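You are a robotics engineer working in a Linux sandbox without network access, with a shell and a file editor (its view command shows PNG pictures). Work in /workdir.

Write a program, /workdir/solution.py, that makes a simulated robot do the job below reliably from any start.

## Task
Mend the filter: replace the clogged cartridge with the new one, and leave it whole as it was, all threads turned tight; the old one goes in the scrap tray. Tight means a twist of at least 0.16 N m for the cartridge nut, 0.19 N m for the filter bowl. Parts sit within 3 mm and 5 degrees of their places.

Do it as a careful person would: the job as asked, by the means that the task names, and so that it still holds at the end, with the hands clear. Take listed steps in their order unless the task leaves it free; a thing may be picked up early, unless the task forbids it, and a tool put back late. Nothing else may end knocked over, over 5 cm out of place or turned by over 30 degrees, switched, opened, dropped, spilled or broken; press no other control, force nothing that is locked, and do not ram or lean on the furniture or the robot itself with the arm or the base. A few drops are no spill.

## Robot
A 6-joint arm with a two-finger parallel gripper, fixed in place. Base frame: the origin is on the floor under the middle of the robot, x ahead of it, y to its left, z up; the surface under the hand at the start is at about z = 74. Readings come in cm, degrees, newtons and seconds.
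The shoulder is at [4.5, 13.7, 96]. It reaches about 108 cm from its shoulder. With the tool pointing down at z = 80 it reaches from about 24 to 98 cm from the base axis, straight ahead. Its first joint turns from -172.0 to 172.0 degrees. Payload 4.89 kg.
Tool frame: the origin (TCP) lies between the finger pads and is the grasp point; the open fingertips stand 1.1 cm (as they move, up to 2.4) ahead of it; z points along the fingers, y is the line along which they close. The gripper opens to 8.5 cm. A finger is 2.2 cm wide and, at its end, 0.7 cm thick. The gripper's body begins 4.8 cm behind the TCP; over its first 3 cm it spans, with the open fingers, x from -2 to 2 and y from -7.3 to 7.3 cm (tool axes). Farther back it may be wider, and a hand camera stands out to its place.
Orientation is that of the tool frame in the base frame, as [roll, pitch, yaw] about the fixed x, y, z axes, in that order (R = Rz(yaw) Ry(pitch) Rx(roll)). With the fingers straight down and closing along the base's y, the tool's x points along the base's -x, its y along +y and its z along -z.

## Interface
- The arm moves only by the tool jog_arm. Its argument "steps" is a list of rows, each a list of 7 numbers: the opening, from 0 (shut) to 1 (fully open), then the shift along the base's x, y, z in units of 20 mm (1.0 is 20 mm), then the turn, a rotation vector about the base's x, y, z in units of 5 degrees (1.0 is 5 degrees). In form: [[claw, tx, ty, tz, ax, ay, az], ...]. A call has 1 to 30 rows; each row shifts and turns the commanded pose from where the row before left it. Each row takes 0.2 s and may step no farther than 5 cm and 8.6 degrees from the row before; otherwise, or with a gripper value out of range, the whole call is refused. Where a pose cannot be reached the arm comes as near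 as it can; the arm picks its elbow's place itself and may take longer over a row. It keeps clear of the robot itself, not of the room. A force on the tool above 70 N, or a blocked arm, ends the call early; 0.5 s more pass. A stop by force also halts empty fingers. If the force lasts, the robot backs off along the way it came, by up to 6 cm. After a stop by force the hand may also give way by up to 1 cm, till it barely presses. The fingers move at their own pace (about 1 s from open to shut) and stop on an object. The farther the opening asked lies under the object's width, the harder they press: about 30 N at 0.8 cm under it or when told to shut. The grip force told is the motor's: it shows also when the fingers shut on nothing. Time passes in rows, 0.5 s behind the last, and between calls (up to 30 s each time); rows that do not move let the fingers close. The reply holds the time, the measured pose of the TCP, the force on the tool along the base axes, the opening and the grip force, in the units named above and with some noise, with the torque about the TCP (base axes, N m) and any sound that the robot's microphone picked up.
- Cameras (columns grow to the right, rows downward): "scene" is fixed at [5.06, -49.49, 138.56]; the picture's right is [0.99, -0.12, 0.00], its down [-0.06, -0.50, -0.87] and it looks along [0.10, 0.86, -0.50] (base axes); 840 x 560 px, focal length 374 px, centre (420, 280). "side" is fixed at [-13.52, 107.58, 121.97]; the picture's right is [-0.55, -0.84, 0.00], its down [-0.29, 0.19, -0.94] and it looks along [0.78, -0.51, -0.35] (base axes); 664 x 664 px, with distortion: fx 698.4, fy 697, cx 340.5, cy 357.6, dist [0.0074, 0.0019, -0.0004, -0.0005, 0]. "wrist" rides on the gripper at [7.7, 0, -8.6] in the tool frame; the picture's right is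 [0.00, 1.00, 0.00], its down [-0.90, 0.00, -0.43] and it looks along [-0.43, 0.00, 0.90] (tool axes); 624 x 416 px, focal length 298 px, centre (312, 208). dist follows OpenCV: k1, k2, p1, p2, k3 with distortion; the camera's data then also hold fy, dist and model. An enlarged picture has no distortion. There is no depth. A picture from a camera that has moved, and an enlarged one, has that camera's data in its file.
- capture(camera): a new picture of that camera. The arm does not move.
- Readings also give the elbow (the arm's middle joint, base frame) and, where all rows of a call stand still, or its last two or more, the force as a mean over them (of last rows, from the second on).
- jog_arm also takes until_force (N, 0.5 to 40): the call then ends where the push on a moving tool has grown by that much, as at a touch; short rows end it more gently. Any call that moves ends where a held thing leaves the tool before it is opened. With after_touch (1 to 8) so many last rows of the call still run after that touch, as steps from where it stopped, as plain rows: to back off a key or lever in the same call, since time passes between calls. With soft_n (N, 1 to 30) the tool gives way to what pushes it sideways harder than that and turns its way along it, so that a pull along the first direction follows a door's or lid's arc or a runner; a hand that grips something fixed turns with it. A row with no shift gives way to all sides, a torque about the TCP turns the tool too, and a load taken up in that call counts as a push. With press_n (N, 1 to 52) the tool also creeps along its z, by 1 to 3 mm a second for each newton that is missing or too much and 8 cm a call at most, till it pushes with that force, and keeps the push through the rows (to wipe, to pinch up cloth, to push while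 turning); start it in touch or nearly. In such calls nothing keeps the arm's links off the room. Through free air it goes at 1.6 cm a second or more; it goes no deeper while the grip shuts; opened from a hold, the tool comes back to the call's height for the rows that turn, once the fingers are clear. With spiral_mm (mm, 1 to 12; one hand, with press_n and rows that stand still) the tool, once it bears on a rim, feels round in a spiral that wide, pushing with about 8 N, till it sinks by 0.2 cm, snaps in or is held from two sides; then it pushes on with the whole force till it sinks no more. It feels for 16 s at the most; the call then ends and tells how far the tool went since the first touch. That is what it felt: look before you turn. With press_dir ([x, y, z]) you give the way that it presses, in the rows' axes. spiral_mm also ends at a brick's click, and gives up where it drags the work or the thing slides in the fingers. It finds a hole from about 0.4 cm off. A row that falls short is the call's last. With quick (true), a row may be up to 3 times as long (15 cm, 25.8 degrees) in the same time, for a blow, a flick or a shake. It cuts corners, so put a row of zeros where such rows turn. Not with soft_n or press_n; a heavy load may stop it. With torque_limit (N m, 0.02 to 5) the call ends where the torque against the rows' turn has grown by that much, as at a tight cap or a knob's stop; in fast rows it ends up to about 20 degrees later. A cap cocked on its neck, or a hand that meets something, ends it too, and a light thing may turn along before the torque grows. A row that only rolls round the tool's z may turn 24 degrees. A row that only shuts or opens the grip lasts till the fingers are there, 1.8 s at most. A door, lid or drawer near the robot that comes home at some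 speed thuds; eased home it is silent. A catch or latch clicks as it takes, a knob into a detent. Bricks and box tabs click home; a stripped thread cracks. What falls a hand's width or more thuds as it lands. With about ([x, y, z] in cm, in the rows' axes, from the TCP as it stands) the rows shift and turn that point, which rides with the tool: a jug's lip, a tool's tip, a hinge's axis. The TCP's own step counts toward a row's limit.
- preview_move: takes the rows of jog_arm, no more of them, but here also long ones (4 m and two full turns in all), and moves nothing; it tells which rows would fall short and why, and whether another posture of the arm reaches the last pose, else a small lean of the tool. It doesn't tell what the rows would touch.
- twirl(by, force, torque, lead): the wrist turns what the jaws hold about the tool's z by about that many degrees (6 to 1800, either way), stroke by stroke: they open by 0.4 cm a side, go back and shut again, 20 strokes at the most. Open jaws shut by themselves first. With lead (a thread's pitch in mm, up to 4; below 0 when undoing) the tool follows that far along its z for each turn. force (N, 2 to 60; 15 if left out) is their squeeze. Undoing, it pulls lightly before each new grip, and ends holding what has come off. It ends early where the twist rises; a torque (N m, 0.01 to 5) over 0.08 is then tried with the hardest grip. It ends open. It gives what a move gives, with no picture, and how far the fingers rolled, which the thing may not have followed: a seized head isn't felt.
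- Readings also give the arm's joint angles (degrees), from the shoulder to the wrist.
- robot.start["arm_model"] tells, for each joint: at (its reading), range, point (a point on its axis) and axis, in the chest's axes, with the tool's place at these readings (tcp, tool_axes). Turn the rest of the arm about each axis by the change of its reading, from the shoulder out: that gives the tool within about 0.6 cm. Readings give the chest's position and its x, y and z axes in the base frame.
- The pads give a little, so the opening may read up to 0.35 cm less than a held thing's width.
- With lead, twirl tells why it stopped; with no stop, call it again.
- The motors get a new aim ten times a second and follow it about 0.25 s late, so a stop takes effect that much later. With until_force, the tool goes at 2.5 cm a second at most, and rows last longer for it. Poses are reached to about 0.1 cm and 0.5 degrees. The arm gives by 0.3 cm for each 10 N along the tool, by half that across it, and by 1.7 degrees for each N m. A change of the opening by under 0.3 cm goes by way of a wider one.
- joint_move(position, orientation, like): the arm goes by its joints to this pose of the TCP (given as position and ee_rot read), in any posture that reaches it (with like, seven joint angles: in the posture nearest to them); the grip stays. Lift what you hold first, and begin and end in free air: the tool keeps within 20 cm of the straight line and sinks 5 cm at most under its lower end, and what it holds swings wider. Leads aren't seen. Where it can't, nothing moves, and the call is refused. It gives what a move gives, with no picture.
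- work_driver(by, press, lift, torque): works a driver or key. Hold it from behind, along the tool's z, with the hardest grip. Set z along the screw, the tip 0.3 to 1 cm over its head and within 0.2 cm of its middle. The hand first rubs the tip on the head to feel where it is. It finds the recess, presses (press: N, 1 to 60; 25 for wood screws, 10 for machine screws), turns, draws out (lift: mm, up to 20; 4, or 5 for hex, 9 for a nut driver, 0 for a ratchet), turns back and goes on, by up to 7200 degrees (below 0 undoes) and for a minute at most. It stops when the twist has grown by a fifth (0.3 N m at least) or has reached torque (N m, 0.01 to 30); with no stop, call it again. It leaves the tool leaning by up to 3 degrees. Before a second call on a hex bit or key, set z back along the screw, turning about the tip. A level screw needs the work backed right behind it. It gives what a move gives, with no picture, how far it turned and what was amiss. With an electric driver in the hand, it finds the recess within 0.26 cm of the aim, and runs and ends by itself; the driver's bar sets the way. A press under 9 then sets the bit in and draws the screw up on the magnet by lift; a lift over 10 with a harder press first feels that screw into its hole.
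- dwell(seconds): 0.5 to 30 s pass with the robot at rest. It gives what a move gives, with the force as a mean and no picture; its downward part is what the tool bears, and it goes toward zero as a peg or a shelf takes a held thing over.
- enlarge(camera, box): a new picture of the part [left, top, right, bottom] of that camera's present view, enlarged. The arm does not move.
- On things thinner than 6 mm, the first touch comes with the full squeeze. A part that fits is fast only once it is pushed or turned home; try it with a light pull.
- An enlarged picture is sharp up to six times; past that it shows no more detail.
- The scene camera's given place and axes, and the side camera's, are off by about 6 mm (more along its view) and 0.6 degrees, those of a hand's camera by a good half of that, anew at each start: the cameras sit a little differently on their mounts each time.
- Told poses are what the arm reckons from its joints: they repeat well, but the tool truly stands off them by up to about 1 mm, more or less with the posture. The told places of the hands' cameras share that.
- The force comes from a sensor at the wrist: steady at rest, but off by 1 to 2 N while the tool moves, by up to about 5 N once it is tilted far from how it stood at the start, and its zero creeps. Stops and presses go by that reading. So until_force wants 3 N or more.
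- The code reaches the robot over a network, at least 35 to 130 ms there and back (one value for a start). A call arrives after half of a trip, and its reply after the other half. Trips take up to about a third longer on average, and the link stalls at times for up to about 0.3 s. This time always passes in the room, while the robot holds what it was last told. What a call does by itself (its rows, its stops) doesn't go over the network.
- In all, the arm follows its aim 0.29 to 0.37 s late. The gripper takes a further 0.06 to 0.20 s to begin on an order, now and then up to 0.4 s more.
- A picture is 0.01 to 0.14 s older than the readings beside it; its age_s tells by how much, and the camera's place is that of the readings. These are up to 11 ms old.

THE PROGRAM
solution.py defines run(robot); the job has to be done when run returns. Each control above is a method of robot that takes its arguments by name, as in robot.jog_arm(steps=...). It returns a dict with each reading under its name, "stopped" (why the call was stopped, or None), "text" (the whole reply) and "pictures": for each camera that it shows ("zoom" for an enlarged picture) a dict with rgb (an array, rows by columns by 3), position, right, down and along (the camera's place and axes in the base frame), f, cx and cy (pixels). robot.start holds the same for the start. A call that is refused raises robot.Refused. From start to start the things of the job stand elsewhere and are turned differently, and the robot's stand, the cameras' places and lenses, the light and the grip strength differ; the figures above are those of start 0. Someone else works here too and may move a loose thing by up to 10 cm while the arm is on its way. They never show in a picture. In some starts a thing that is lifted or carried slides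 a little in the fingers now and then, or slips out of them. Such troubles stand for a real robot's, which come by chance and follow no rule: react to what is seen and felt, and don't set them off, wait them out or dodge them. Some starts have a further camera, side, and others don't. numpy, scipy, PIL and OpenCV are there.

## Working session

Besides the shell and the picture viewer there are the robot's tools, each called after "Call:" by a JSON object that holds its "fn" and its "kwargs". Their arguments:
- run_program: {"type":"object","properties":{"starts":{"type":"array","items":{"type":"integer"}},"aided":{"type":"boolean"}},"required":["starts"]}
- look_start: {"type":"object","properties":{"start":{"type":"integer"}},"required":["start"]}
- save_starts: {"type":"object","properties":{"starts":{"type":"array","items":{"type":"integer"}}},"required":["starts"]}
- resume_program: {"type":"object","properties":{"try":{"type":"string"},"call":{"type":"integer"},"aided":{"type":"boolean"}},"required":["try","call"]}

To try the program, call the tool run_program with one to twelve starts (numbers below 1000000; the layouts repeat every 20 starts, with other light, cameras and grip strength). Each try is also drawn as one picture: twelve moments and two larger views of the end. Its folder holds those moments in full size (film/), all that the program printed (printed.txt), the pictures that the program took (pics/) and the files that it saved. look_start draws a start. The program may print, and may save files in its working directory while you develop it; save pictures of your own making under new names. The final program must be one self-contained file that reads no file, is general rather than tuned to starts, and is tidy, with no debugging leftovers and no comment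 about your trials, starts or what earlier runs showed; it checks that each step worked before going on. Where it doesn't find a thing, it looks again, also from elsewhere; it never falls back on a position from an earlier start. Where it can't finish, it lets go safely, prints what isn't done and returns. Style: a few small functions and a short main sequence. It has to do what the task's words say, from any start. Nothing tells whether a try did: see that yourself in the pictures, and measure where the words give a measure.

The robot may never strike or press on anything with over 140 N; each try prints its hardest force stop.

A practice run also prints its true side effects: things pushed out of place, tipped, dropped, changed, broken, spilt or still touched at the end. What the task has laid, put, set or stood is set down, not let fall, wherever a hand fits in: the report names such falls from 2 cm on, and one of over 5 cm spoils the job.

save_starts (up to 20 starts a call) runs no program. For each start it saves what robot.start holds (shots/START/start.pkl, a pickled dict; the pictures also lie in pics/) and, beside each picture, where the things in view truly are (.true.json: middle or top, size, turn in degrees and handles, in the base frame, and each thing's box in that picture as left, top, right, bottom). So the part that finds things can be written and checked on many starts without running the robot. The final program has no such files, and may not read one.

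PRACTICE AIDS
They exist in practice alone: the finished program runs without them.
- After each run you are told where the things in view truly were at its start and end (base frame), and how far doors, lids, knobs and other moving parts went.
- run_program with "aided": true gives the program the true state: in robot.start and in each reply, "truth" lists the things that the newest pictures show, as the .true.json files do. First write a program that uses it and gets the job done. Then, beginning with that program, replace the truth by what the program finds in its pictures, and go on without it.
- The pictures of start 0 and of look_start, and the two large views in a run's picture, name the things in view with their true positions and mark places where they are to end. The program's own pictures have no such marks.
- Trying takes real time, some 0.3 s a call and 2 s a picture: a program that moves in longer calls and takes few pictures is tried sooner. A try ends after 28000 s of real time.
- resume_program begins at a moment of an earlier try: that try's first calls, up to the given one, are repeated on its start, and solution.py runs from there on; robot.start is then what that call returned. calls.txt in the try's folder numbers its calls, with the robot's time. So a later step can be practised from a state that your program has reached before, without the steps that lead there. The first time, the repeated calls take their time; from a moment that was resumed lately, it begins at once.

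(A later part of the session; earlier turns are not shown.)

View /workdir/m_scene.png

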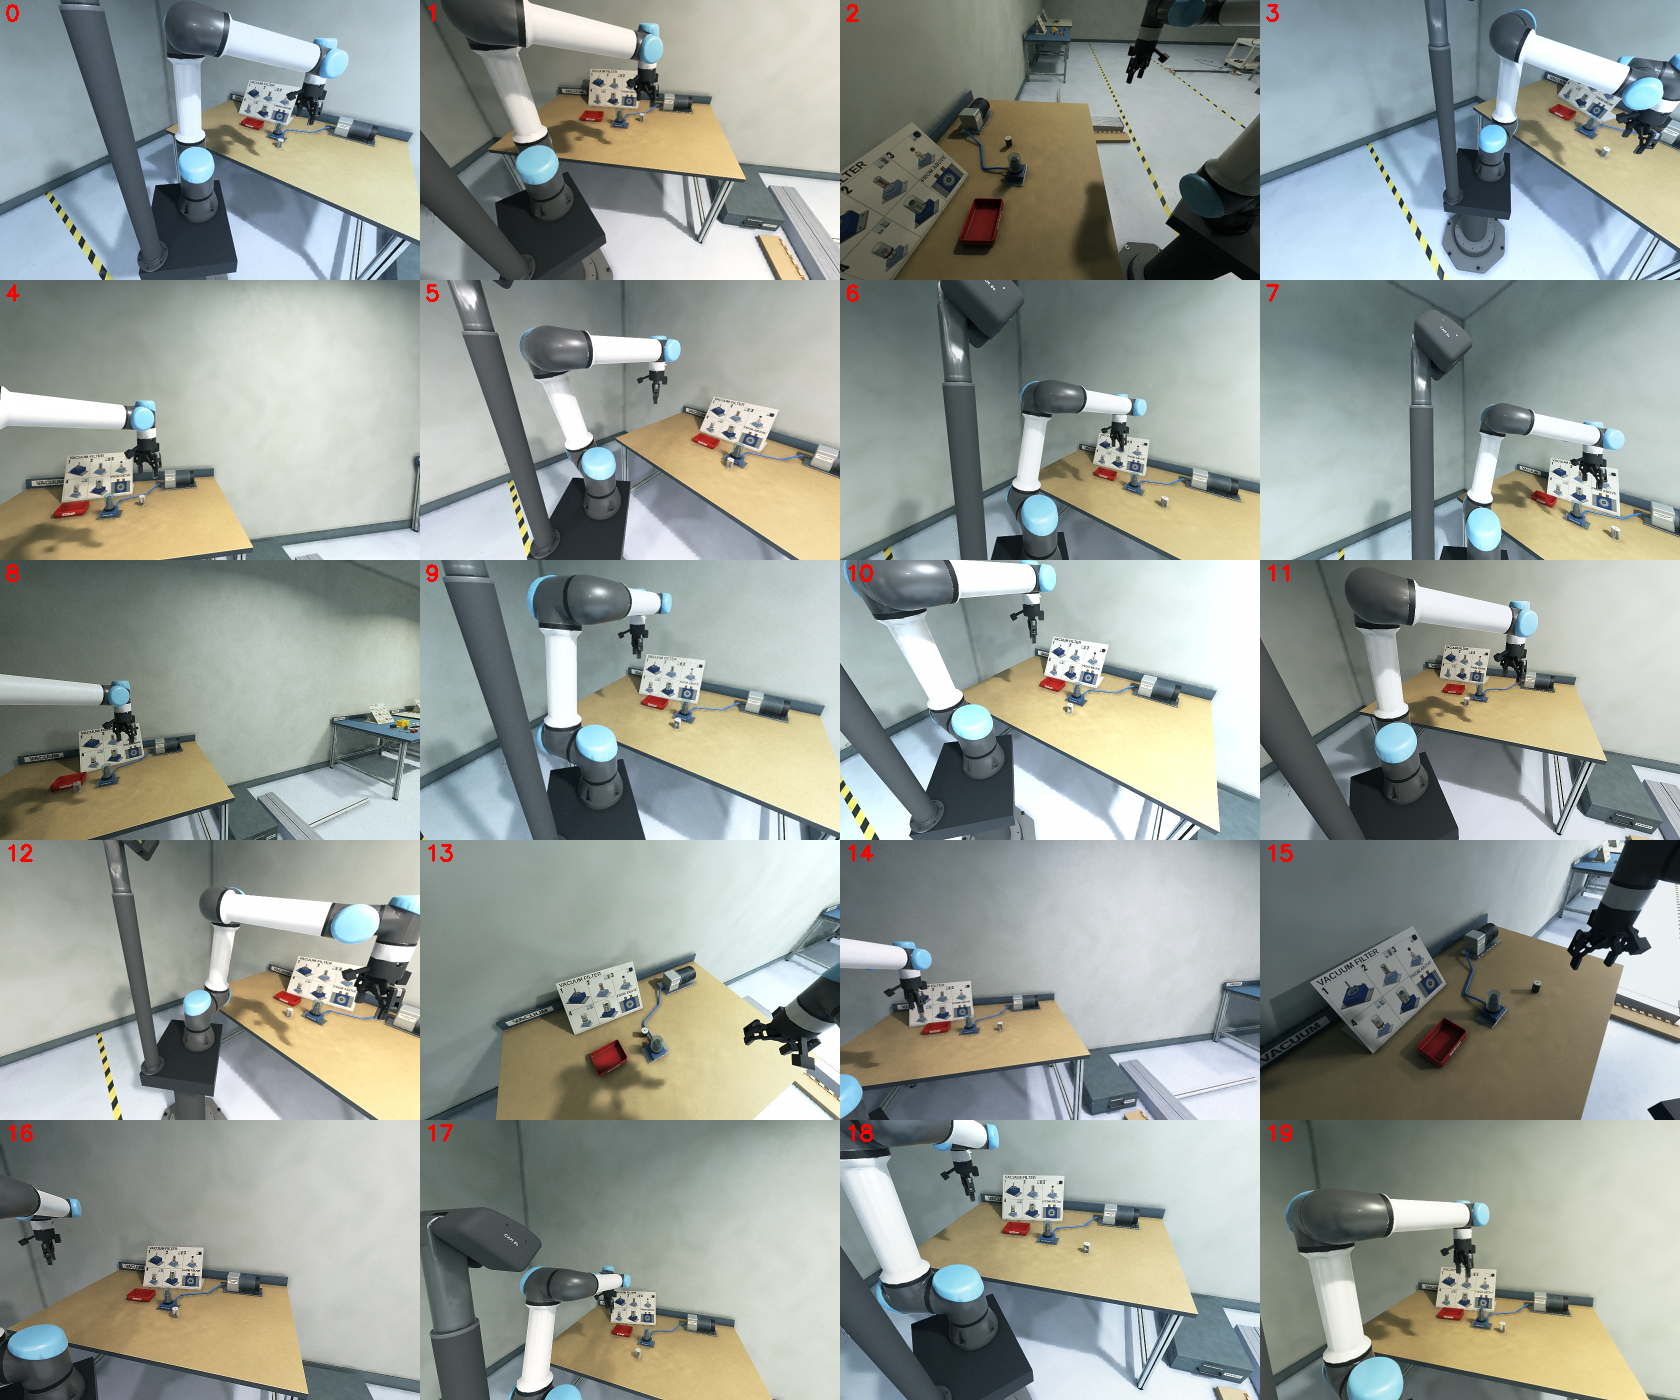

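View /workdir/m_side.png

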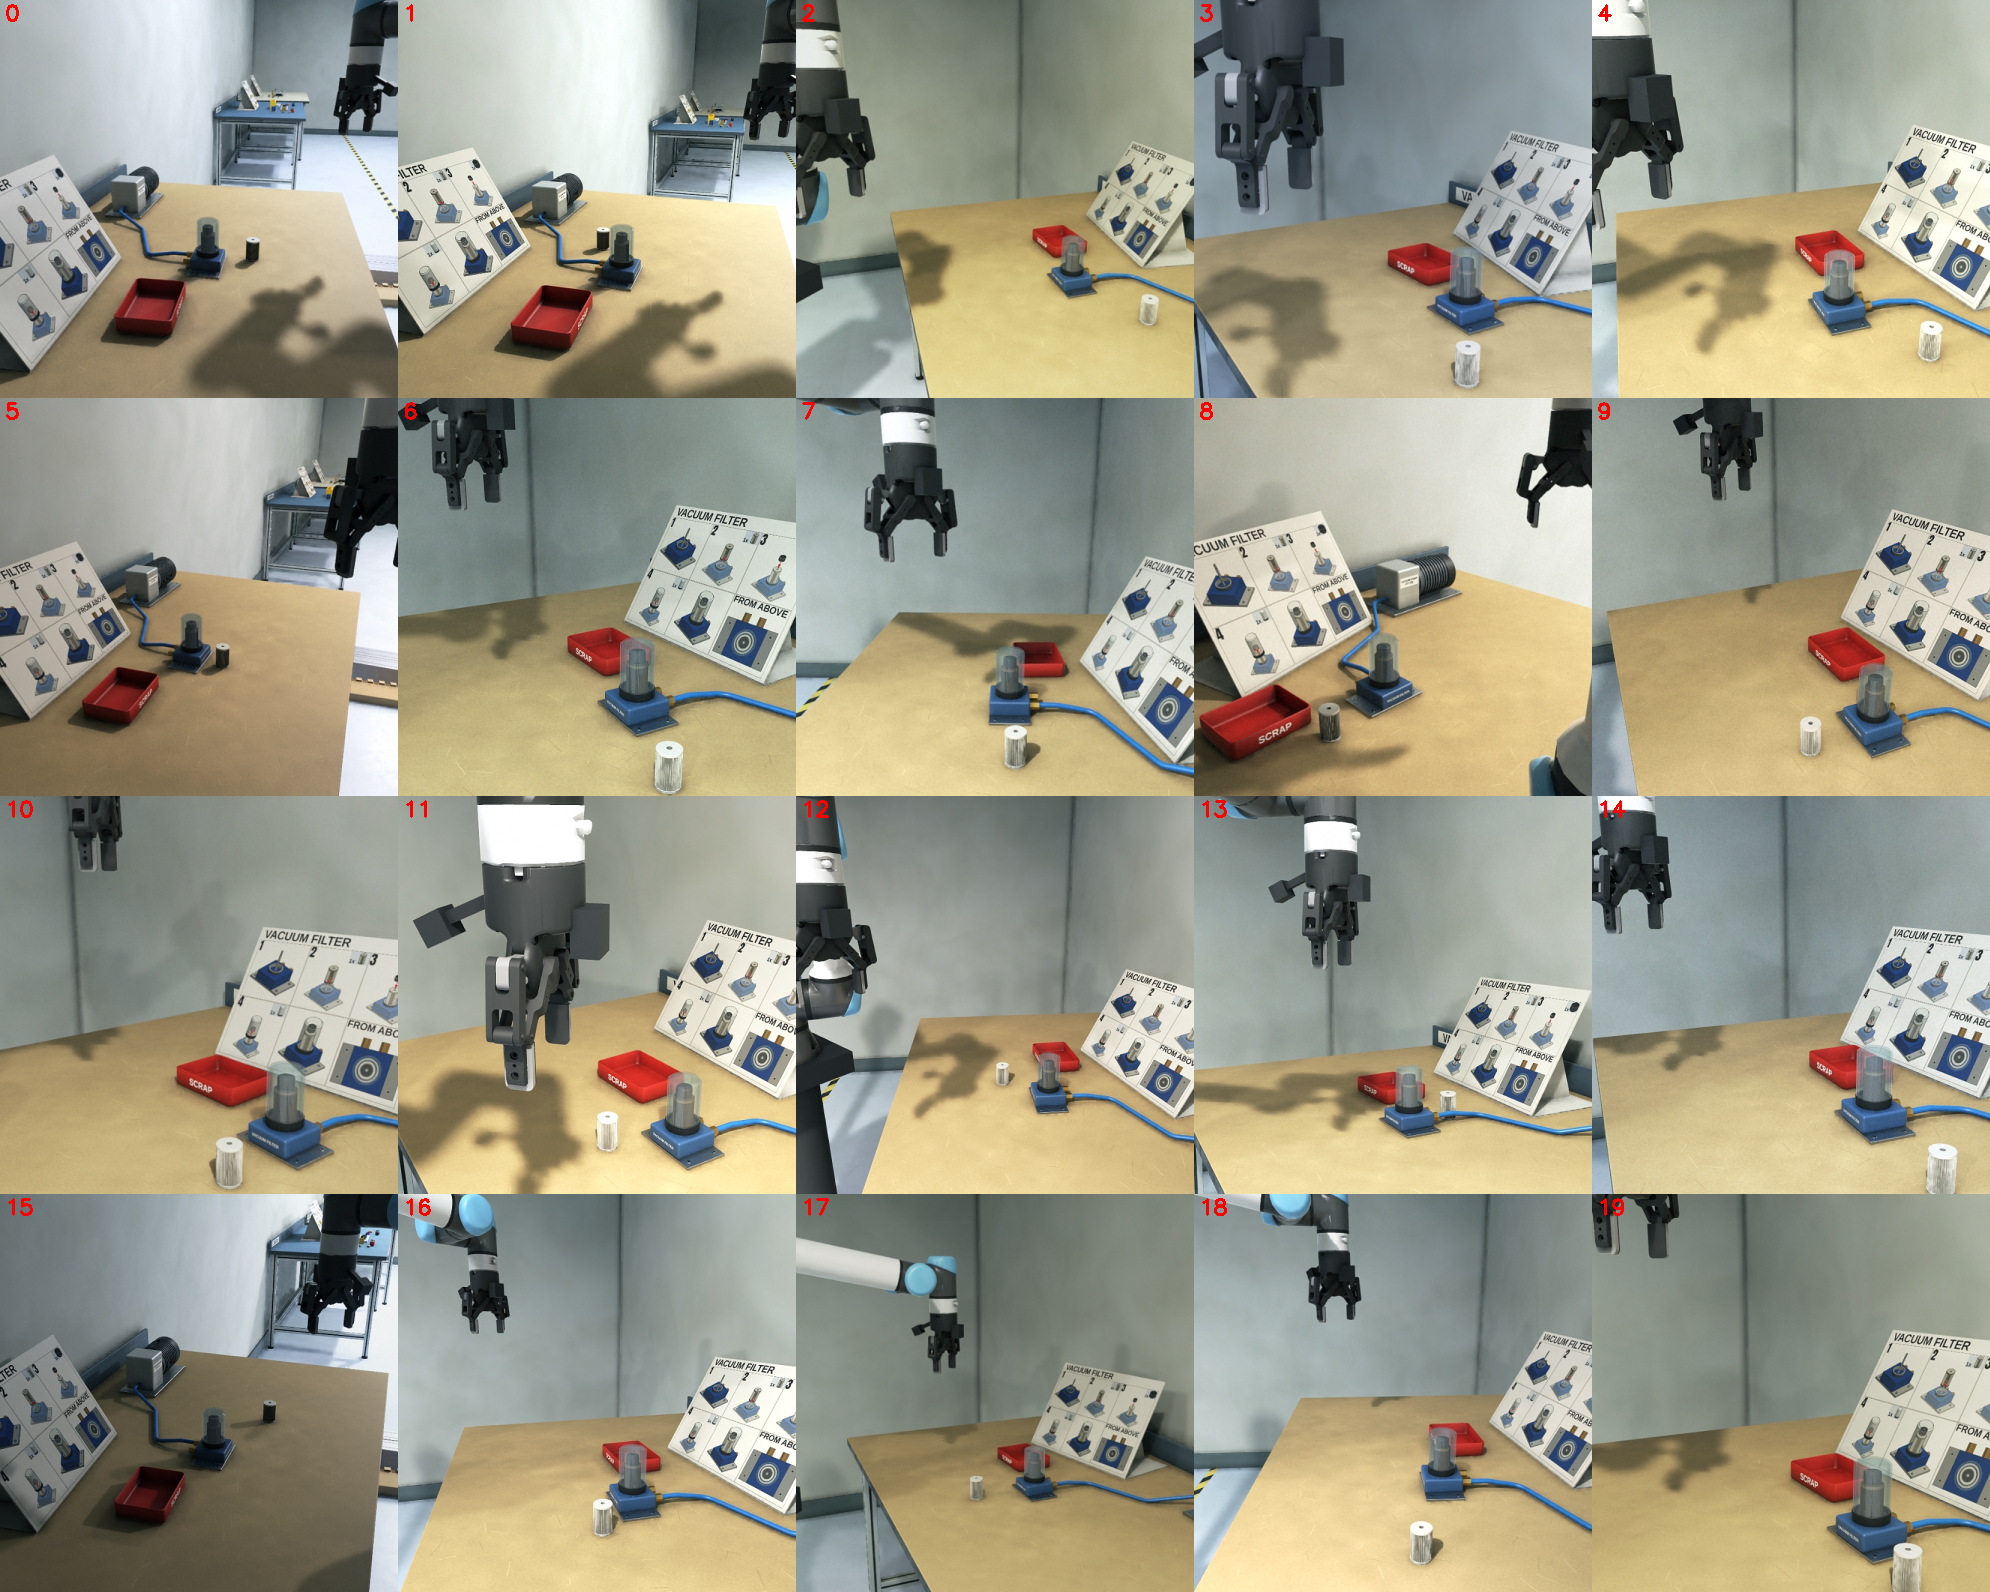

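```bash
cd /workdir; cat > lib.py <<'E'
import numpy as np, cv2, pickle
from scipy.spatial.transform import Rotation as Rot

def down(yaw, tilt=0.0):
    return Rot.from_euler('z', yaw, degrees=True) * Rot.from_euler('y', -tilt, degrees=True) * Rot.from_euler('y', 180, degrees=True)

class Arm:
    def __init__(s, robot):
        s.robot = robot; s.r = robot.start; s.claw = 1.0 if s.r['gripper_width']>8 else 0.0
    @property
    def p(s): return np.array(s.r['position'], float)
    @property
    def R(s): return Rot.from_euler('xyz', s.r['ee_rot'], degrees=True)
    def log(s, tag):
        r=s.r
        print(f"[{tag}] t={r['time_s']} p={r['position']} rot={r['ee_rot']} F={r['force']} T={r['torque']} w={r['gripper_width']} g={r['grasp_force']} j6={r['joint angles'][-1]} stop={r['stopped']}")
        extra=[l for l in r['text'].split('\n') if l.split(':')[0] not in ('time_s','position','ee_rot','force','torque','gripper_width','grasp_force','joint angles','elbow','chest position','chest axes')]
        if extra: print('     ',extra)
    def jog(s, rows, tag='jog', **kw):
        s.r = s.robot.jog_arm(steps=[[float(v) for v in r] for r in rows], **kw); s.log(tag); return s.r
    def go(s, p=None, R=None, claw=None, step=3.0, tag='go', hold=0, **kw):
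        if claw is not None: s.claw = claw
        d = np.zeros(3) if p is None else np.array(p, float) - s.p
        w = np.zeros(3) if R is None else (R * s.R.inv()).as_rotvec(degrees=True)
        n = int(max(1, np.ceil(np.linalg.norm(d) / step), np.ceil(np.linalg.norm(w) / 8)))
        rows = [[s.claw, *(d / n / 2), *(w / n / 5)]] * n + [[s.claw,0,0,0,0,0,0]]*hold
        for i in range(0, len(rows), 30):
            s.jog(rows[i:i+30], tag, **kw)
            if s.r['stopped']: break
        return s.r
    def grip(s, claw):
        s.claw = claw
        return s.jog([[claw,0,0,0,0,0,0]], 'grip')
    def twirl(s, **kw):
        s.r = s.robot.twirl(**kw); s.log('twirl '+str(kw)); return s.r
    def dwell(s, t=0.5):
        s.r = s.robot.dwell(seconds=t); s.log('dwell'); return s.r
def things(r):
    return {t['name']: t for t in (r['truth']['things'] if isinstance(r['truth'],dict) else r['truth'])}
E
cat > e1.py <<'E'
def run(robot):
    a = Arm(robot)
    print(robot.start['truth'])
    F = np.array([62.9,55.9,0])
    u = np.array([1,1,0])/2**.5
    a.go(F-u*8+[0,0,108], down(45))
    print(a.r.keys(), a.r['pictures'].keys())
    a.go(F-u*4+[0,0,104], down(60,30))
    robot.capture(camera='wrist')
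    robot.enlarge(camera='wrist', box=[100,50,400,250])
    a.go(F+[0,0,96], down(45))
    robot.capture(camera='wrist')
    r=robot.enlarge(camera='wrist', box=[212,100,412,300])
    print({k:v for k,v in r['pictures']['zoom'].items() if k!='rgb'}, r['pictures']['zoom']['rgb'].shape)
    a.go(F-u*12+[0,0,88], down(45,25))
    robot.capture(camera='wrist')
    robot.enlarge(camera='wrist', box=[212,100,412,300])
    robot.enlarge(camera='side', box=[290,340,450,480])
    print(a.r['truth'])
E
cat lib.py e1.py > solution.py
```

```text
(no output)
```

Call:
{"fn": "run_program", "kwargs": {"starts": [0], "aided": true}}

```text
start 0: the program ran to its end; ended at 9 s after 11 calls; force stops 0; side effects: none; picture: runs/002_start0/film.png
truly, at the start (base frame, cm): new cartridge middle [59.7, 44.3, 76.7], turned 164.0 degrees; cartridge nut middle [62.9, 55.9, 83.8], turned -45.0 degrees; filter bowl middle [62.9, 55.9, 81.8], turned -45.0 degrees; clogged cartridge middle [62.9, 55.9, 80.1], turned -45.0 degrees; scrap top [52.3, 76.4, 74.4], turned -42.0 degrees
truly, at the end (base frame, cm): new cartridge middle [59.7, 44.3, 76.7], turned 164.0 degrees; cartridge nut middle [62.9, 55.9, 83.8], turned -45.0 degrees; filter bowl middle [62.9, 55.9, 81.8], turned -45.0 degrees; clogged cartridge middle [62.9, 55.9, 80.1], turned -45.0 degrees; scrap top [52.3, 76.4, 74.4], turned -42.0 degrees; scrap tray middle [52.3, 76.4, 75.7], turned -42.0 degrees
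, 'size': [2.5, 2.5, 1.8], 'yaw': -45.0, 'tilt': 0, 'foot_top_z': [82.9, 84.7]}, {'name': 'filter bowl', 'centre': [62.9, 55.9, 81.8], 'size': [5.6, 5.5, 8.8], 'yaw': -45.0, 'tilt': 0, 'foot_top_z': [77.4, 86.2]}, {'name': 'clogged cartridge', 'centre': [62.9, 55.9, 80.1], 'size': [3.4, 3.4, 5.5], 'yaw': -45.0, 'tilt': 0, 'foot_top_z': [77.4, 82.9]}, {'name': 'scrap', 'top': [52.3, 76.4, 74.4], 'size': [14.4, 10.4], 'yaw': -42.0}]
[go] t=3.1 p=[57.26, 50.21, 107.99] rot=[-179.9, 0.0, -134.9] F=[0.3, -1.0, -0.1] T=[0.13, 0.05, 0.01] w=8.53 g=0.1 j6=-11.4 stop=None
      ["joints allow a turn about the tool's z of: [180.0, -160.0]"]
dict_keys(['stopped', 'text', 'time_s', 'position', 'ee_rot', 'force', 'torque', 'gripper_width', 'grasp_force', 'joint angles', 'elbow', "joints allow a turn about the tool's z of", 'chest position', 'chest axes', 'truth', 'pictures']) dict_keys([])
[go] t=4.9 p=[60.08, 53.08, 104.01] rot=[179.9, 30.0, -120.0] F=[0.1, -0.9, 0.6] T=[0.13, 0.08, 0.02] w=8.53 g=0.0 j6=-27.0 stop=None
      ["joints allow a turn about the tool's z of: [200.0, -140.0]"]
[go] t=7.0 p=[62.85, 55.9, 95.97] rot=[179.8, -0.1, -135.0] F=[0.5, -0.7, 0.0] T=[0.11, 0.08, 0.0] w=8.53 g=0.1 j6=-10.2 stop=None
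      ["joints allow a turn about the tool's z of: [180.0, -160.0]"]
{'position': array([ 57.45,  50.41, 104.66]), 'right': array([-0.7076,  0.7067,  0.0036]), 'down': array([0.6398, 0.6384, 0.428 ]), 'along': array([ 0.3002,  0.3051, -0.9038]), 'f': 618.9, 'cx': 312.0, 'cy': 224.6, 'age_s': 0.054} (416, 624, 3)
[go] t=9.1 p=[54.41, 47.41, 88.05] rot=[-179.7, 25.2, -134.8] F=[0.3, -0.4, 0.9] T=[0.06, 0.13, 0.01] w=8.53 g=0.0 j6=-13.0 stop=None
      ["joints allow a turn about the tool's z of: [180.0, -160.0]"]
[{'name': 'new cartridge', 'centre': [59.7, 44.3, 76.7], 'size': [3.4, 3.4, 5.5], 'yaw': 164.0, 'tilt': 0, 'foot_top_z': [74.0, 79.5]}, {'name': 'cartridge nut', 'centre': [62.9, 55.9, 83.8], 'size': [2.5, 2.5, 1.8], 'yaw': -45.0, 'tilt': 0, 'foot_top_z': [82.9, 84.7]}, {'name': 'filter bowl', 'centre': [62.9, 55.9, 81.8], 'size': [5.6, 5.5, 8.8], 'yaw': -45.0, 'tilt': 0, 'foot_top_z': [77.4, 86.2]}, {'name': 'clogged cartridge', 'centre': [62.9, 55.9, 80.1], 'size': [3.4, 3.4, 5.5], 'yaw': -45.0, 'tilt': 0, 'foot_top_z': [77.4, 82.9]}, {'name': 'scrap', 'top': [52.3, 76.4, 74.4], 'size': [14.4, 10.4], 'yaw': -42.0}, {'name': 'scrap tray', 'centre': [52.3, 76.4, 75.7], 'size': [15.0, 11.0, 3.5], 'yaw': -42.0, 'tilt': 0, 'foot_top_z': [74.0, 77.5]}]
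```

```bash
cd /workdir; ls -R runs/002_start0; cat runs/002_start0/calls.txt; cat > mo.py <<'E'
import sys, cv2, numpy as np
out=sys.argv[1]; n=int(sys.argv[2]); sc=float(sys.argv[3]); fs=sys.argv[4:]
ims=[]
for f in fs:
    im=cv2.imread(f); im=cv2.resize(im,None,fx=sc,fy=sc,interpolation=cv2.INTER_AREA if sc<1 else cv2.INTER_CUBIC)
    cv2.putText(im,f.split('/')[-1][:-4],(3,12),0,0.45,(0,0,255),1); ims.append(im)
h=max(i.shape[0] for i in ims); w=max(i.shape[1] for i in ims)
C=np.zeros((h*((len(ims)+n-1)//n),w*n,3),np.uint8)
for k,i in enumerate(ims): C[k//n*h:k//n*h+i.shape[0],k%n*w:k%n*w+i.shape[1]]=i
cv2.imwrite(out,C)
E
python3 mo.py m.png 3 1 $(ls runs/002_start0/pics/*.png | grep -v 000_)
```

```text
runs/002_start0:
calls.txt
film
film.png
pics
printed.txt
solution.py

runs/002_start0/film:
00_0s.png
01_0s.png
02_0s.png
03_5s.png
04_5s.png
05_5s.png
06_5s.png
07_5s.png
08_5s.png
09_9s.png
10_9s.png
11_9s.png

runs/002_start0/pics:
000_scene.json
000_scene.png
000_side.json
000_side.png
000_wrist.json
000_wrist.png
003_wrist.json
003_wrist.png
005_zoom.json
005_zoom.png
007_wrist.json
007_wrist.png
008_zoom.json
008_zoom.png
010_wrist.json
010_wrist.png
011_zoom.json
011_zoom.png
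012_zoom.json
012_zoom.png
1 3.1 s jog_arm
2 4.9 s jog_arm
3 5.0 s capture
4 5.1 s enlarge
5 7.0 s jog_arm
6 7.1 s capture
7 7.2 s enlarge
8 9.1 s jog_arm
9 9.2 s capture
10 9.3 s enlarge
11 9.4 s enlarge
```

View /workdir/m.png

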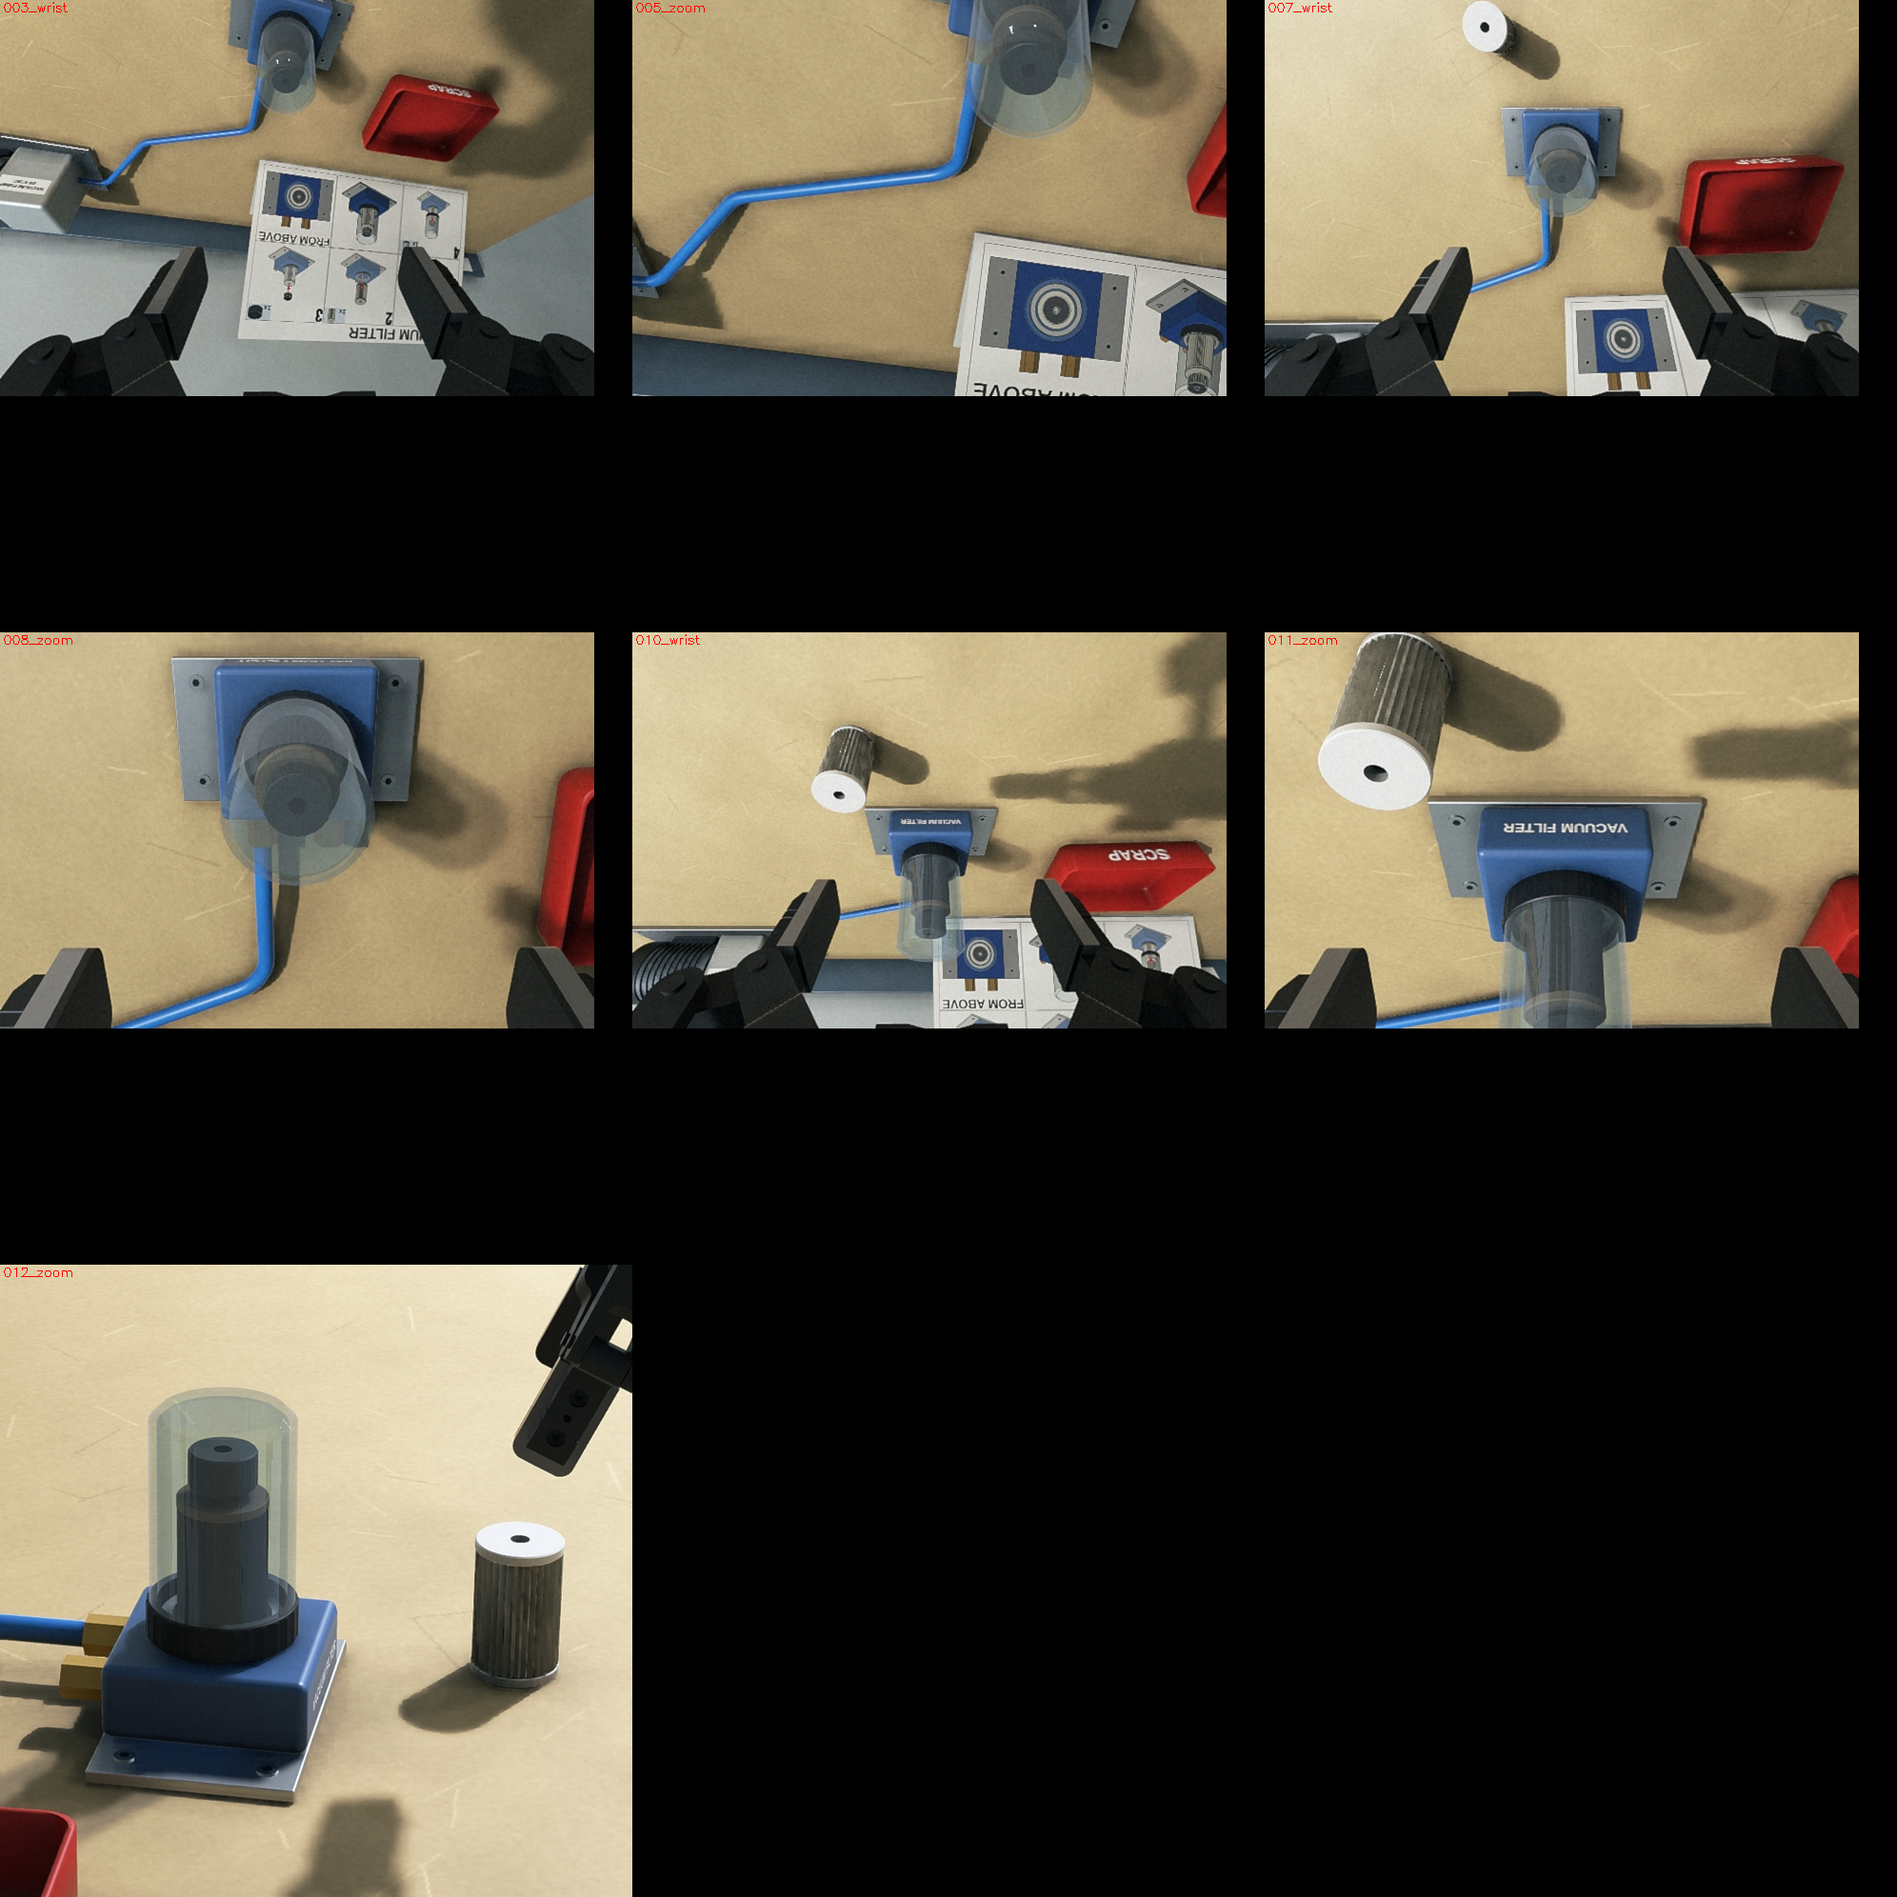

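```bash
cd /workdir; cat >> lib.py <<'E'
def tr(r):
    for n,t in things(r).items():
        if 'centre' in t and n!='scrap tray': print('       ',n,t['centre'],t['yaw'],t['tilt'],t['foot_top_z'])
E
cat > e2.py <<'E'
def run(robot):
    a = Arm(robot)
    F = np.array([62.9,55.9,0])
    u = np.array([1,1,0])/2**.5
    a.go(F+[0,0,96], down(45), hold=2)
    a.go(F+[0,0,84], down(45), hold=2)
    robot.capture(camera='wrist')
    a.grip(0.55)
    a.dwell()
    r=robot.capture(camera='side'); tr(r)
    for i in range(6):
        a.twirl(by=-240, force=25, lead=-2)
        r=robot.capture(camera='side'); tr(r)
        if a.r['gripper_width']<5.4: break
    robot.enlarge(camera='side', box=[290,320,450,460])
E
cat lib.py e2.py > solution.py
```

```text
(no output)
```

Call:
{"fn": "run_program", "kwargs": {"starts": [0], "aided": true}}

```text
start 0: the program ran to its end; ended at 172 s after 19 calls; force stops 0; side effects: none; picture: runs/003_start0/film.png
truly, at the start (base frame, cm): new cartridge middle [59.7, 44.3, 76.7], turned 164.0 degrees; cartridge nut middle [62.9, 55.9, 83.8], turned -45.0 degrees; filter bowl middle [62.9, 55.9, 81.8], turned -45.0 degrees; clogged cartridge middle [62.9, 55.9, 80.1], turned -45.0 degrees; scrap top [52.3, 76.4, 74.4], turned -42.0 degrees
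truly, at the end (base frame, cm): new cartridge middle [59.7, 44.3, 76.7], turned 164.0 degrees; cartridge nut middle [62.9, 55.9, 83.8], turned -45.0 degrees; filter bowl middle [62.9, 55.9, 82.4], turned 72.0 degrees; clogged cartridge middle [62.9, 55.9, 80.1], turned -45.0 degrees; scrap top [52.3, 76.4, 74.4], turned -42.0 degrees; scrap tray middle [52.3, 76.4, 75.7], turned -42.0 degrees; leaflet middle [69.6, 93.4, 87.3], turned -43.0 degrees
    clogged cartridge [62.9, 55.9, 80.1] -45.0 0 [77.4, 82.9]
        leaflet [69.6, 93.4, 87.3] -43.0 0 [74.0, 100.5]
[twirl {'by': -240, 'force': 25, 'lead': -2}] t=99.5 p=[63.05, 55.81, 84.68] rot=[179.1, 0.4, -135.3] F=[0.3, -0.1, -0.7] T=[0.02, 0.05, -0.01] w=6.96 g=0.0 j6=-10.3 stop=None
      ['mean force: [0.11, -0.37, -0.62]', 'fingers rolled: -240.0', 'strokes: 3']
        new cartridge [59.7, 44.3, 76.7] 164.0 0 [74.0, 79.5]
        cartridge nut [62.9, 55.9, 83.8] -45.0 0 [82.9, 84.7]
        filter bowl [62.9, 55.9, 82.2] -45.0 0 [77.8, 86.6]
        clogged cartridge [62.9, 55.9, 80.1] -45.0 0 [77.4, 82.9]
        leaflet [69.6, 93.4, 87.3] -43.0 0 [74.0, 100.5]
[twirl {'by': -240, 'force': 25, 'lead': -2}] t=126.3 p=[63.04, 55.85, 84.94] rot=[179.4, 0.6, -75.4] F=[0.0, -0.5, -0.1] T=[0.07, 0.01, -0.01] w=6.96 g=0.1 j6=-70.1 stop=None
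      ['mean force: [0.05, -0.49, -0.37]', 'fingers rolled: -240.0', 'strokes: 3']
        new cartridge [59.7, 44.3, 76.7] 164.0 0 [74.0, 79.5]
        cartridge nut [62.9, 55.9, 83.8] -45.0 0 [82.9, 84.7]
        filter bowl [62.9, 55.9, 82.4] -165.0 0 [78.0, 86.8]
        clogged cartridge [62.9, 55.9, 80.1] -45.0 0 [77.4, 82.9]
        leaflet [69.6, 93.4, 87.3] -43.0 0 [74.0, 100.5]
[twirl {'by': -240, 'force': 25, 'lead': -2}] t=148.6 p=[63.17, 55.77, 85.15] rot=[179.6, 0.5, -15.6] F=[0.1, 0.2, 0.2] T=[-0.04, 0.02, 0.0] w=6.96 g=0.1 j6=-129.8 stop=None
      ['mean force: [0.22, -0.36, -0.17]', 'fingers rolled: -240.0', 'strokes: 2']
        new cartridge [59.7, 44.3, 76.7] 164.0 0 [74.0, 79.5]
        cartridge nut [62.9, 55.9, 83.8] -45.0 0 [82.9, 84.7]
        filter bowl [62.9, 55.9, 82.4] 75.0 0 [78.0, 86.8]
        clogged cartridge [62.9, 55.9, 80.1] -45.0 0 [77.4, 82.9]
        leaflet [69.6, 93.4, 87.3] -43.0 0 [74.0, 100.5]
[twirl {'by': -240, 'force': 25, 'lead': -2}] t=171.8 p=[63.13, 55.85, 85.22] rot=[-179.8, -0.6, -179.3] F=[0.6, -1.2, -0.3] T=[0.16, 0.1, 0.0] w=6.93 g=0.1 j6=33.9 stop=it turns too hard, or the strokes slip, at about 1.22 N m
      ['mean force: [0.58, -1.08, -0.2]', 'fingers rolled: -17.0', 'strokes: 2', 'stopped: it turns too hard, or the strokes slip, at about 1.22 N m']
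        new cartridge [59.7, 44.3, 76.7] 164.0 0 [74.0, 79.5]
        cartridge nut [62.9, 55.9, 83.8] -45.0 0 [82.9, 84.7]
        filter bowl [62.9, 55.9, 82.4] 72.0 0 [78.0, 86.8]
        clogged cartridge [62.9, 55.9, 80.1] -45.0 0 [77.4, 82.9]
        leaflet [69.6, 93.4, 87.3] -43.0 0 [74.0, 100.5]
```

```bash
cd /workdir; cat runs/003*/printed.txt
```

```text
[go] t=4.0 p=[62.92, 55.92, 95.99] rot=[179.7, 0.0, -135.2] F=[-0.5, -0.4, -0.6] T=[0.05, -0.09, 0.01] w=8.53 g=0.1 j6=-10.1 stop=None
      ['mean force: [-0.1, 0.18, -0.16]', "joints allow a turn about the tool's z of: [180.0, -160.0]"]
[go] t=6.0 p=[62.88, 55.89, 84.02] rot=[-179.7, 0.0, -134.8] F=[-0.2, -1.1, 0.1] T=[0.14, -0.03, 0.0] w=8.53 g=0.0 j6=-10.3 stop=None
      ['mean force: [-0.1, -0.75, -0.15]', "joints allow a turn about the tool's z of: [180.0, -160.0]"]
[grip] t=8.4 p=[62.99, 55.77, 84.09] rot=[-179.5, 0.0, -134.9] F=[2.3, -4.5, 2.2] T=[0.18, 0.09, 0.02] w=5.57 g=29.5 j6=-10.2 stop=None
      ['mean force: [1.72, -3.19, 1.46]', "joints allow a turn about the tool's z of: [180.0, -160.0]"]
[dwell] t=9.5 p=[62.99, 55.77, 84.09] rot=[-179.5, 0.0, -134.9] F=[2.1, -4.2, 2.1] T=[0.13, 0.09, 0.01] w=5.57 g=29.3 j6=-10.2 stop=None
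      ['mean force: [2.23, -4.37, 2.12]']
        new cartridge [59.7, 44.3, 76.7] 164.0 0 [74.0, 79.5]
        cartridge nut [62.9, 55.9, 83.8] -45.0 0 [82.9, 84.7]
        filter bowl [62.9, 55.9, 81.8] -45.0 0 [77.4, 86.2]
        clogged cartridge [62.9, 55.9, 80.1] -45.0 0 [77.4, 82.9]
        leaflet [69.6, 93.4, 87.3] -43.0 0 [74.0, 100.5]
[twirl {'by': -240, 'force': 25, 'lead': -2}] t=43.2 p=[63.02, 55.81, 84.24] rot=[-179.3, -0.2, -74.9] F=[0.7, 0.2, 0.1] T=[-0.03, 0.1, -0.01] w=6.96 g=0.0 j6=-70.3 stop=None
      ['mean force: [0.51, -0.07, -0.23]', 'fingers rolled: -240.0', 'strokes: 4']
        new cartridge [59.7, 44.3, 76.7] 164.0 0 [74.0, 79.5]
        cartridge nut [62.9, 55.9, 83.8] -45.0 0 [82.9, 84.7]
        filter bowl [62.9, 55.9, 82.0] -164.0 0 [77.6, 86.4]
        clogged cartridge [62.9, 55.9, 80.1] -45.0 0 [77.4, 82.9]
        leaflet [69.6, 93.4, 87.3] -43.0 0 [74.0, 100.5]
[twirl {'by': -240, 'force': 25, 'lead': -2}] t=64.9 p=[62.99, 55.83, 84.47] rot=[-179.6, -0.2, -15.1] F=[-0.4, -0.7, -0.5] T=[0.1, -0.04, 0.01] w=6.96 g=0.0 j6=-130.2 stop=None
      ['mean force: [-0.1, -0.45, -0.75]', 'fingers rolled: -240.0', 'strokes: 2']
        new cartridge [59.7, 44.3, 76.7] 164.0 0 [74.0, 79.5]
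        cartridge nut [62.9, 55.9, 83.8] -45.0 0 [82.9, 84.7]
        filter bowl [62.9, 55.9, 82.1] 75.0 0 [77.7, 86.5]
        clogged cartridge [62.9, 55.9, 80.1] -45.0 0 [77.4, 82.9]
        leaflet [69.6, 93.4, 87.3] -43.0 0 [74.0, 100.5]
[twirl {'by': -240, 'force': 25, 'lead': -2}] t=99.5 p=[63.05, 55.81, 84.68] rot=[179.1, 0.4, -135.3] F=[0.3, -0.1, -0.7] T=[0.02, 0.05, -0.01] w=6.96 g=0.0 j6=-10.3 stop=None
      ['mean force: [0.11, -0.37, -0.62]', 'fingers rolled: -240.0', 'strokes: 3']
        new cartridge [59.7, 44.3, 76.7] 164.0 0 [74.0, 79.5]
        cartridge nut [62.9, 55.9, 83.8] -45.0 0 [82.9, 84.7]
        filter bowl [62.9, 55.9, 82.2] -45.0 0 [77.8, 86.6]
        clogged cartridge [62.9, 55.9, 80.1] -45.0 0 [77.4, 82.9]
        leaflet [69.6, 93.4, 87.3] -43.0 0 [74.0, 100.5]
[twirl {'by': -240, 'force': 25, 'lead': -2}] t=126.3 p=[63.04, 55.85, 84.94] rot=[179.4, 0.6, -75.4] F=[0.0, -0.5, -0.1] T=[0.07, 0.01, -0.01] w=6.96 g=0.1 j6=-70.1 stop=None
      ['mean force: [0.05, -0.49, -0.37]', 'fingers rolled: -240.0', 'strokes: 3']
        new cartridge [59.7, 44.3, 76.7] 164.0 0 [74.0, 79.5]
        cartridge nut [62.9, 55.9, 83.8] -45.0 0 [82.9, 84.7]
        filter bowl [62.9, 55.9, 82.4] -165.0 0 [78.0, 86.8]
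        clogged cartridge [62.9, 55.9, 80.1] -45.0 0 [77.4, 82.9]
        leaflet [69.6, 93.4, 87.3] -43.0 0 [74.0, 100.5]
[twirl {'by': -240, 'force': 25, 'lead': -2}] t=148.6 p=[63.17, 55.77, 85.15] rot=[179.6, 0.5, -15.6] F=[0.1, 0.2, 0.2] T=[-0.04, 0.02, 0.0] w=6.96 g=0.1 j6=-129.8 stop=None
      ['mean force: [0.22, -0.36, -0.17]', 'fingers rolled: -240.0', 'strokes: 2']
        new cartridge [59.7, 44.3, 76.7] 164.0 0 [74.0, 79.5]
        cartridge nut [62.9, 55.9, 83.8] -45.0 0 [82.9, 84.7]
        filter bowl [62.9, 55.9, 82.4] 75.0 0 [78.0, 86.8]
        clogged cartridge [62.9, 55.9, 80.1] -45.0 0 [77.4, 82.9]
        leaflet [69.6, 93.4, 87.3] -43.0 0 [74.0, 100.5]
[twirl {'by': -240, 'force': 25, 'lead': -2}] t=171.8 p=[63.13, 55.85, 85.22] rot=[-179.8, -0.6, -179.3] F=[0.6, -1.2, -0.3] T=[0.16, 0.1, 0.0] w=6.93 g=0.1 j6=33.9 stop=it turns too hard, or the strokes slip, at about 1.22 N m
      ['mean force: [0.58, -1.08, -0.2]', 'fingers rolled: -17.0', 'strokes: 2', 'stopped: it turns too hard, or the strokes slip, at about 1.22 N m']
        new cartridge [59.7, 44.3, 76.7] 164.0 0 [74.0, 79.5]
        cartridge nut [62.9, 55.9, 83.8] -45.0 0 [82.9, 84.7]
        filter bowl [62.9, 55.9, 82.4] 72.0 0 [78.0, 86.8]
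        clogged cartridge [62.9, 55.9, 80.1] -45.0 0 [77.4, 82.9]
        leaflet [69.6, 93.4, 87.3] -43.0 0 [74.0, 100.5]
```

```bash
cd /workdir; ls runs/003*/pics | grep png; python3 mo.py m.png 2 0.8 runs/003*/pics/*zoom.png $(ls runs/003*/pics/*wrist.png | tail -1); cat runs/003*/calls.txt
```

```text
000_scene.png
000_side.png
000_wrist.png
004_wrist.png
007_side.png
010_side.png
013_side.png
016_side.png
019_side.png
022_side.png
025_side.png
026_zoom.png
1 4.0 s jog_arm
2 6.0 s jog_arm
3 6.1 s capture
4 8.4 s jog_arm
5 9.5 s dwell
6 9.6 s capture
7 43.2 s twirl
8 43.4 s capture
9 64.9 s twirl
10 65.1 s capture
11 99.5 s twirl
12 99.6 s capture
13 126.3 s twirl
14 126.5 s capture
15 148.6 s twirl
16 148.8 s capture
17 171.8 s twirl
18 172.0 s capture
19 172.1 s enlarge
```

View /workdir/m.png

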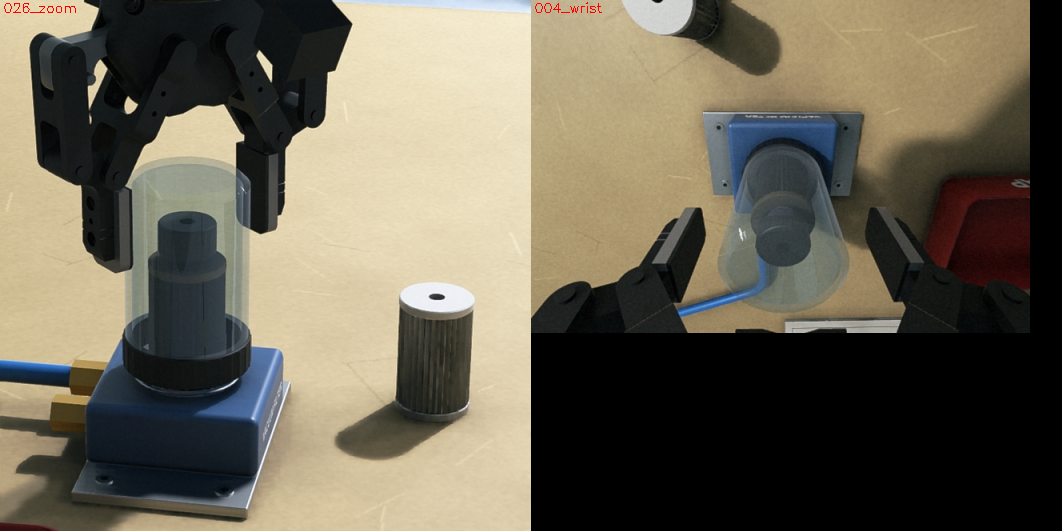

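```bash
cd /workdir; cat > e3.py <<'E'
def run(robot):
    a = Arm(robot)
    a.claw=0.82
    a.go([62.9,55.9,84.6], down(-90), hold=2)
    a.grip(0.55)
    a.dwell()
    for i in range(8):
        a.jog([[a.claw,0,0,0.2/360*6/2,0,0,6/5]]*5+[[a.claw,0,0,0,0,0,0]]*2,'turn',torque_limit=0.6)
        a.jog([[a.claw,0,0,0.075,0,0,0]]+[[a.claw,0,0,0,0,0,0]]*3,'pull')
        tr(a.r)
        if abs(a.r['mean force'][2])<1.5: print('FREE?')
        a.jog([[a.claw,0,0,-0.075,0,0,0]]+[[a.claw,0,0,0,0,0,0]]*3,'back')
    robot.enlarge(camera='side', box=[290,320,450,460])
E
sed -i "s/        extra=\[l for l in r\['text'\].split('\\\\n') if l.split(':')\[0\] not in (/&\"joints allow a turn about the tool's z of\",/" lib.py; grep extra= lib.py
sed -i "s/and n!='scrap tray'/and n not in ('scrap tray','leaflet')/" lib.py
cat lib.py e3.py > solution.py
```

```text
        extra=[l for l in r['text'].split('\n') if l.split(':')[0] not in ("joints allow a turn about the tool's z of",'time_s','position','ee_rot','force','torque','gripper_width','grasp_force','joint angles','elbow','chest position','chest axes')]
```

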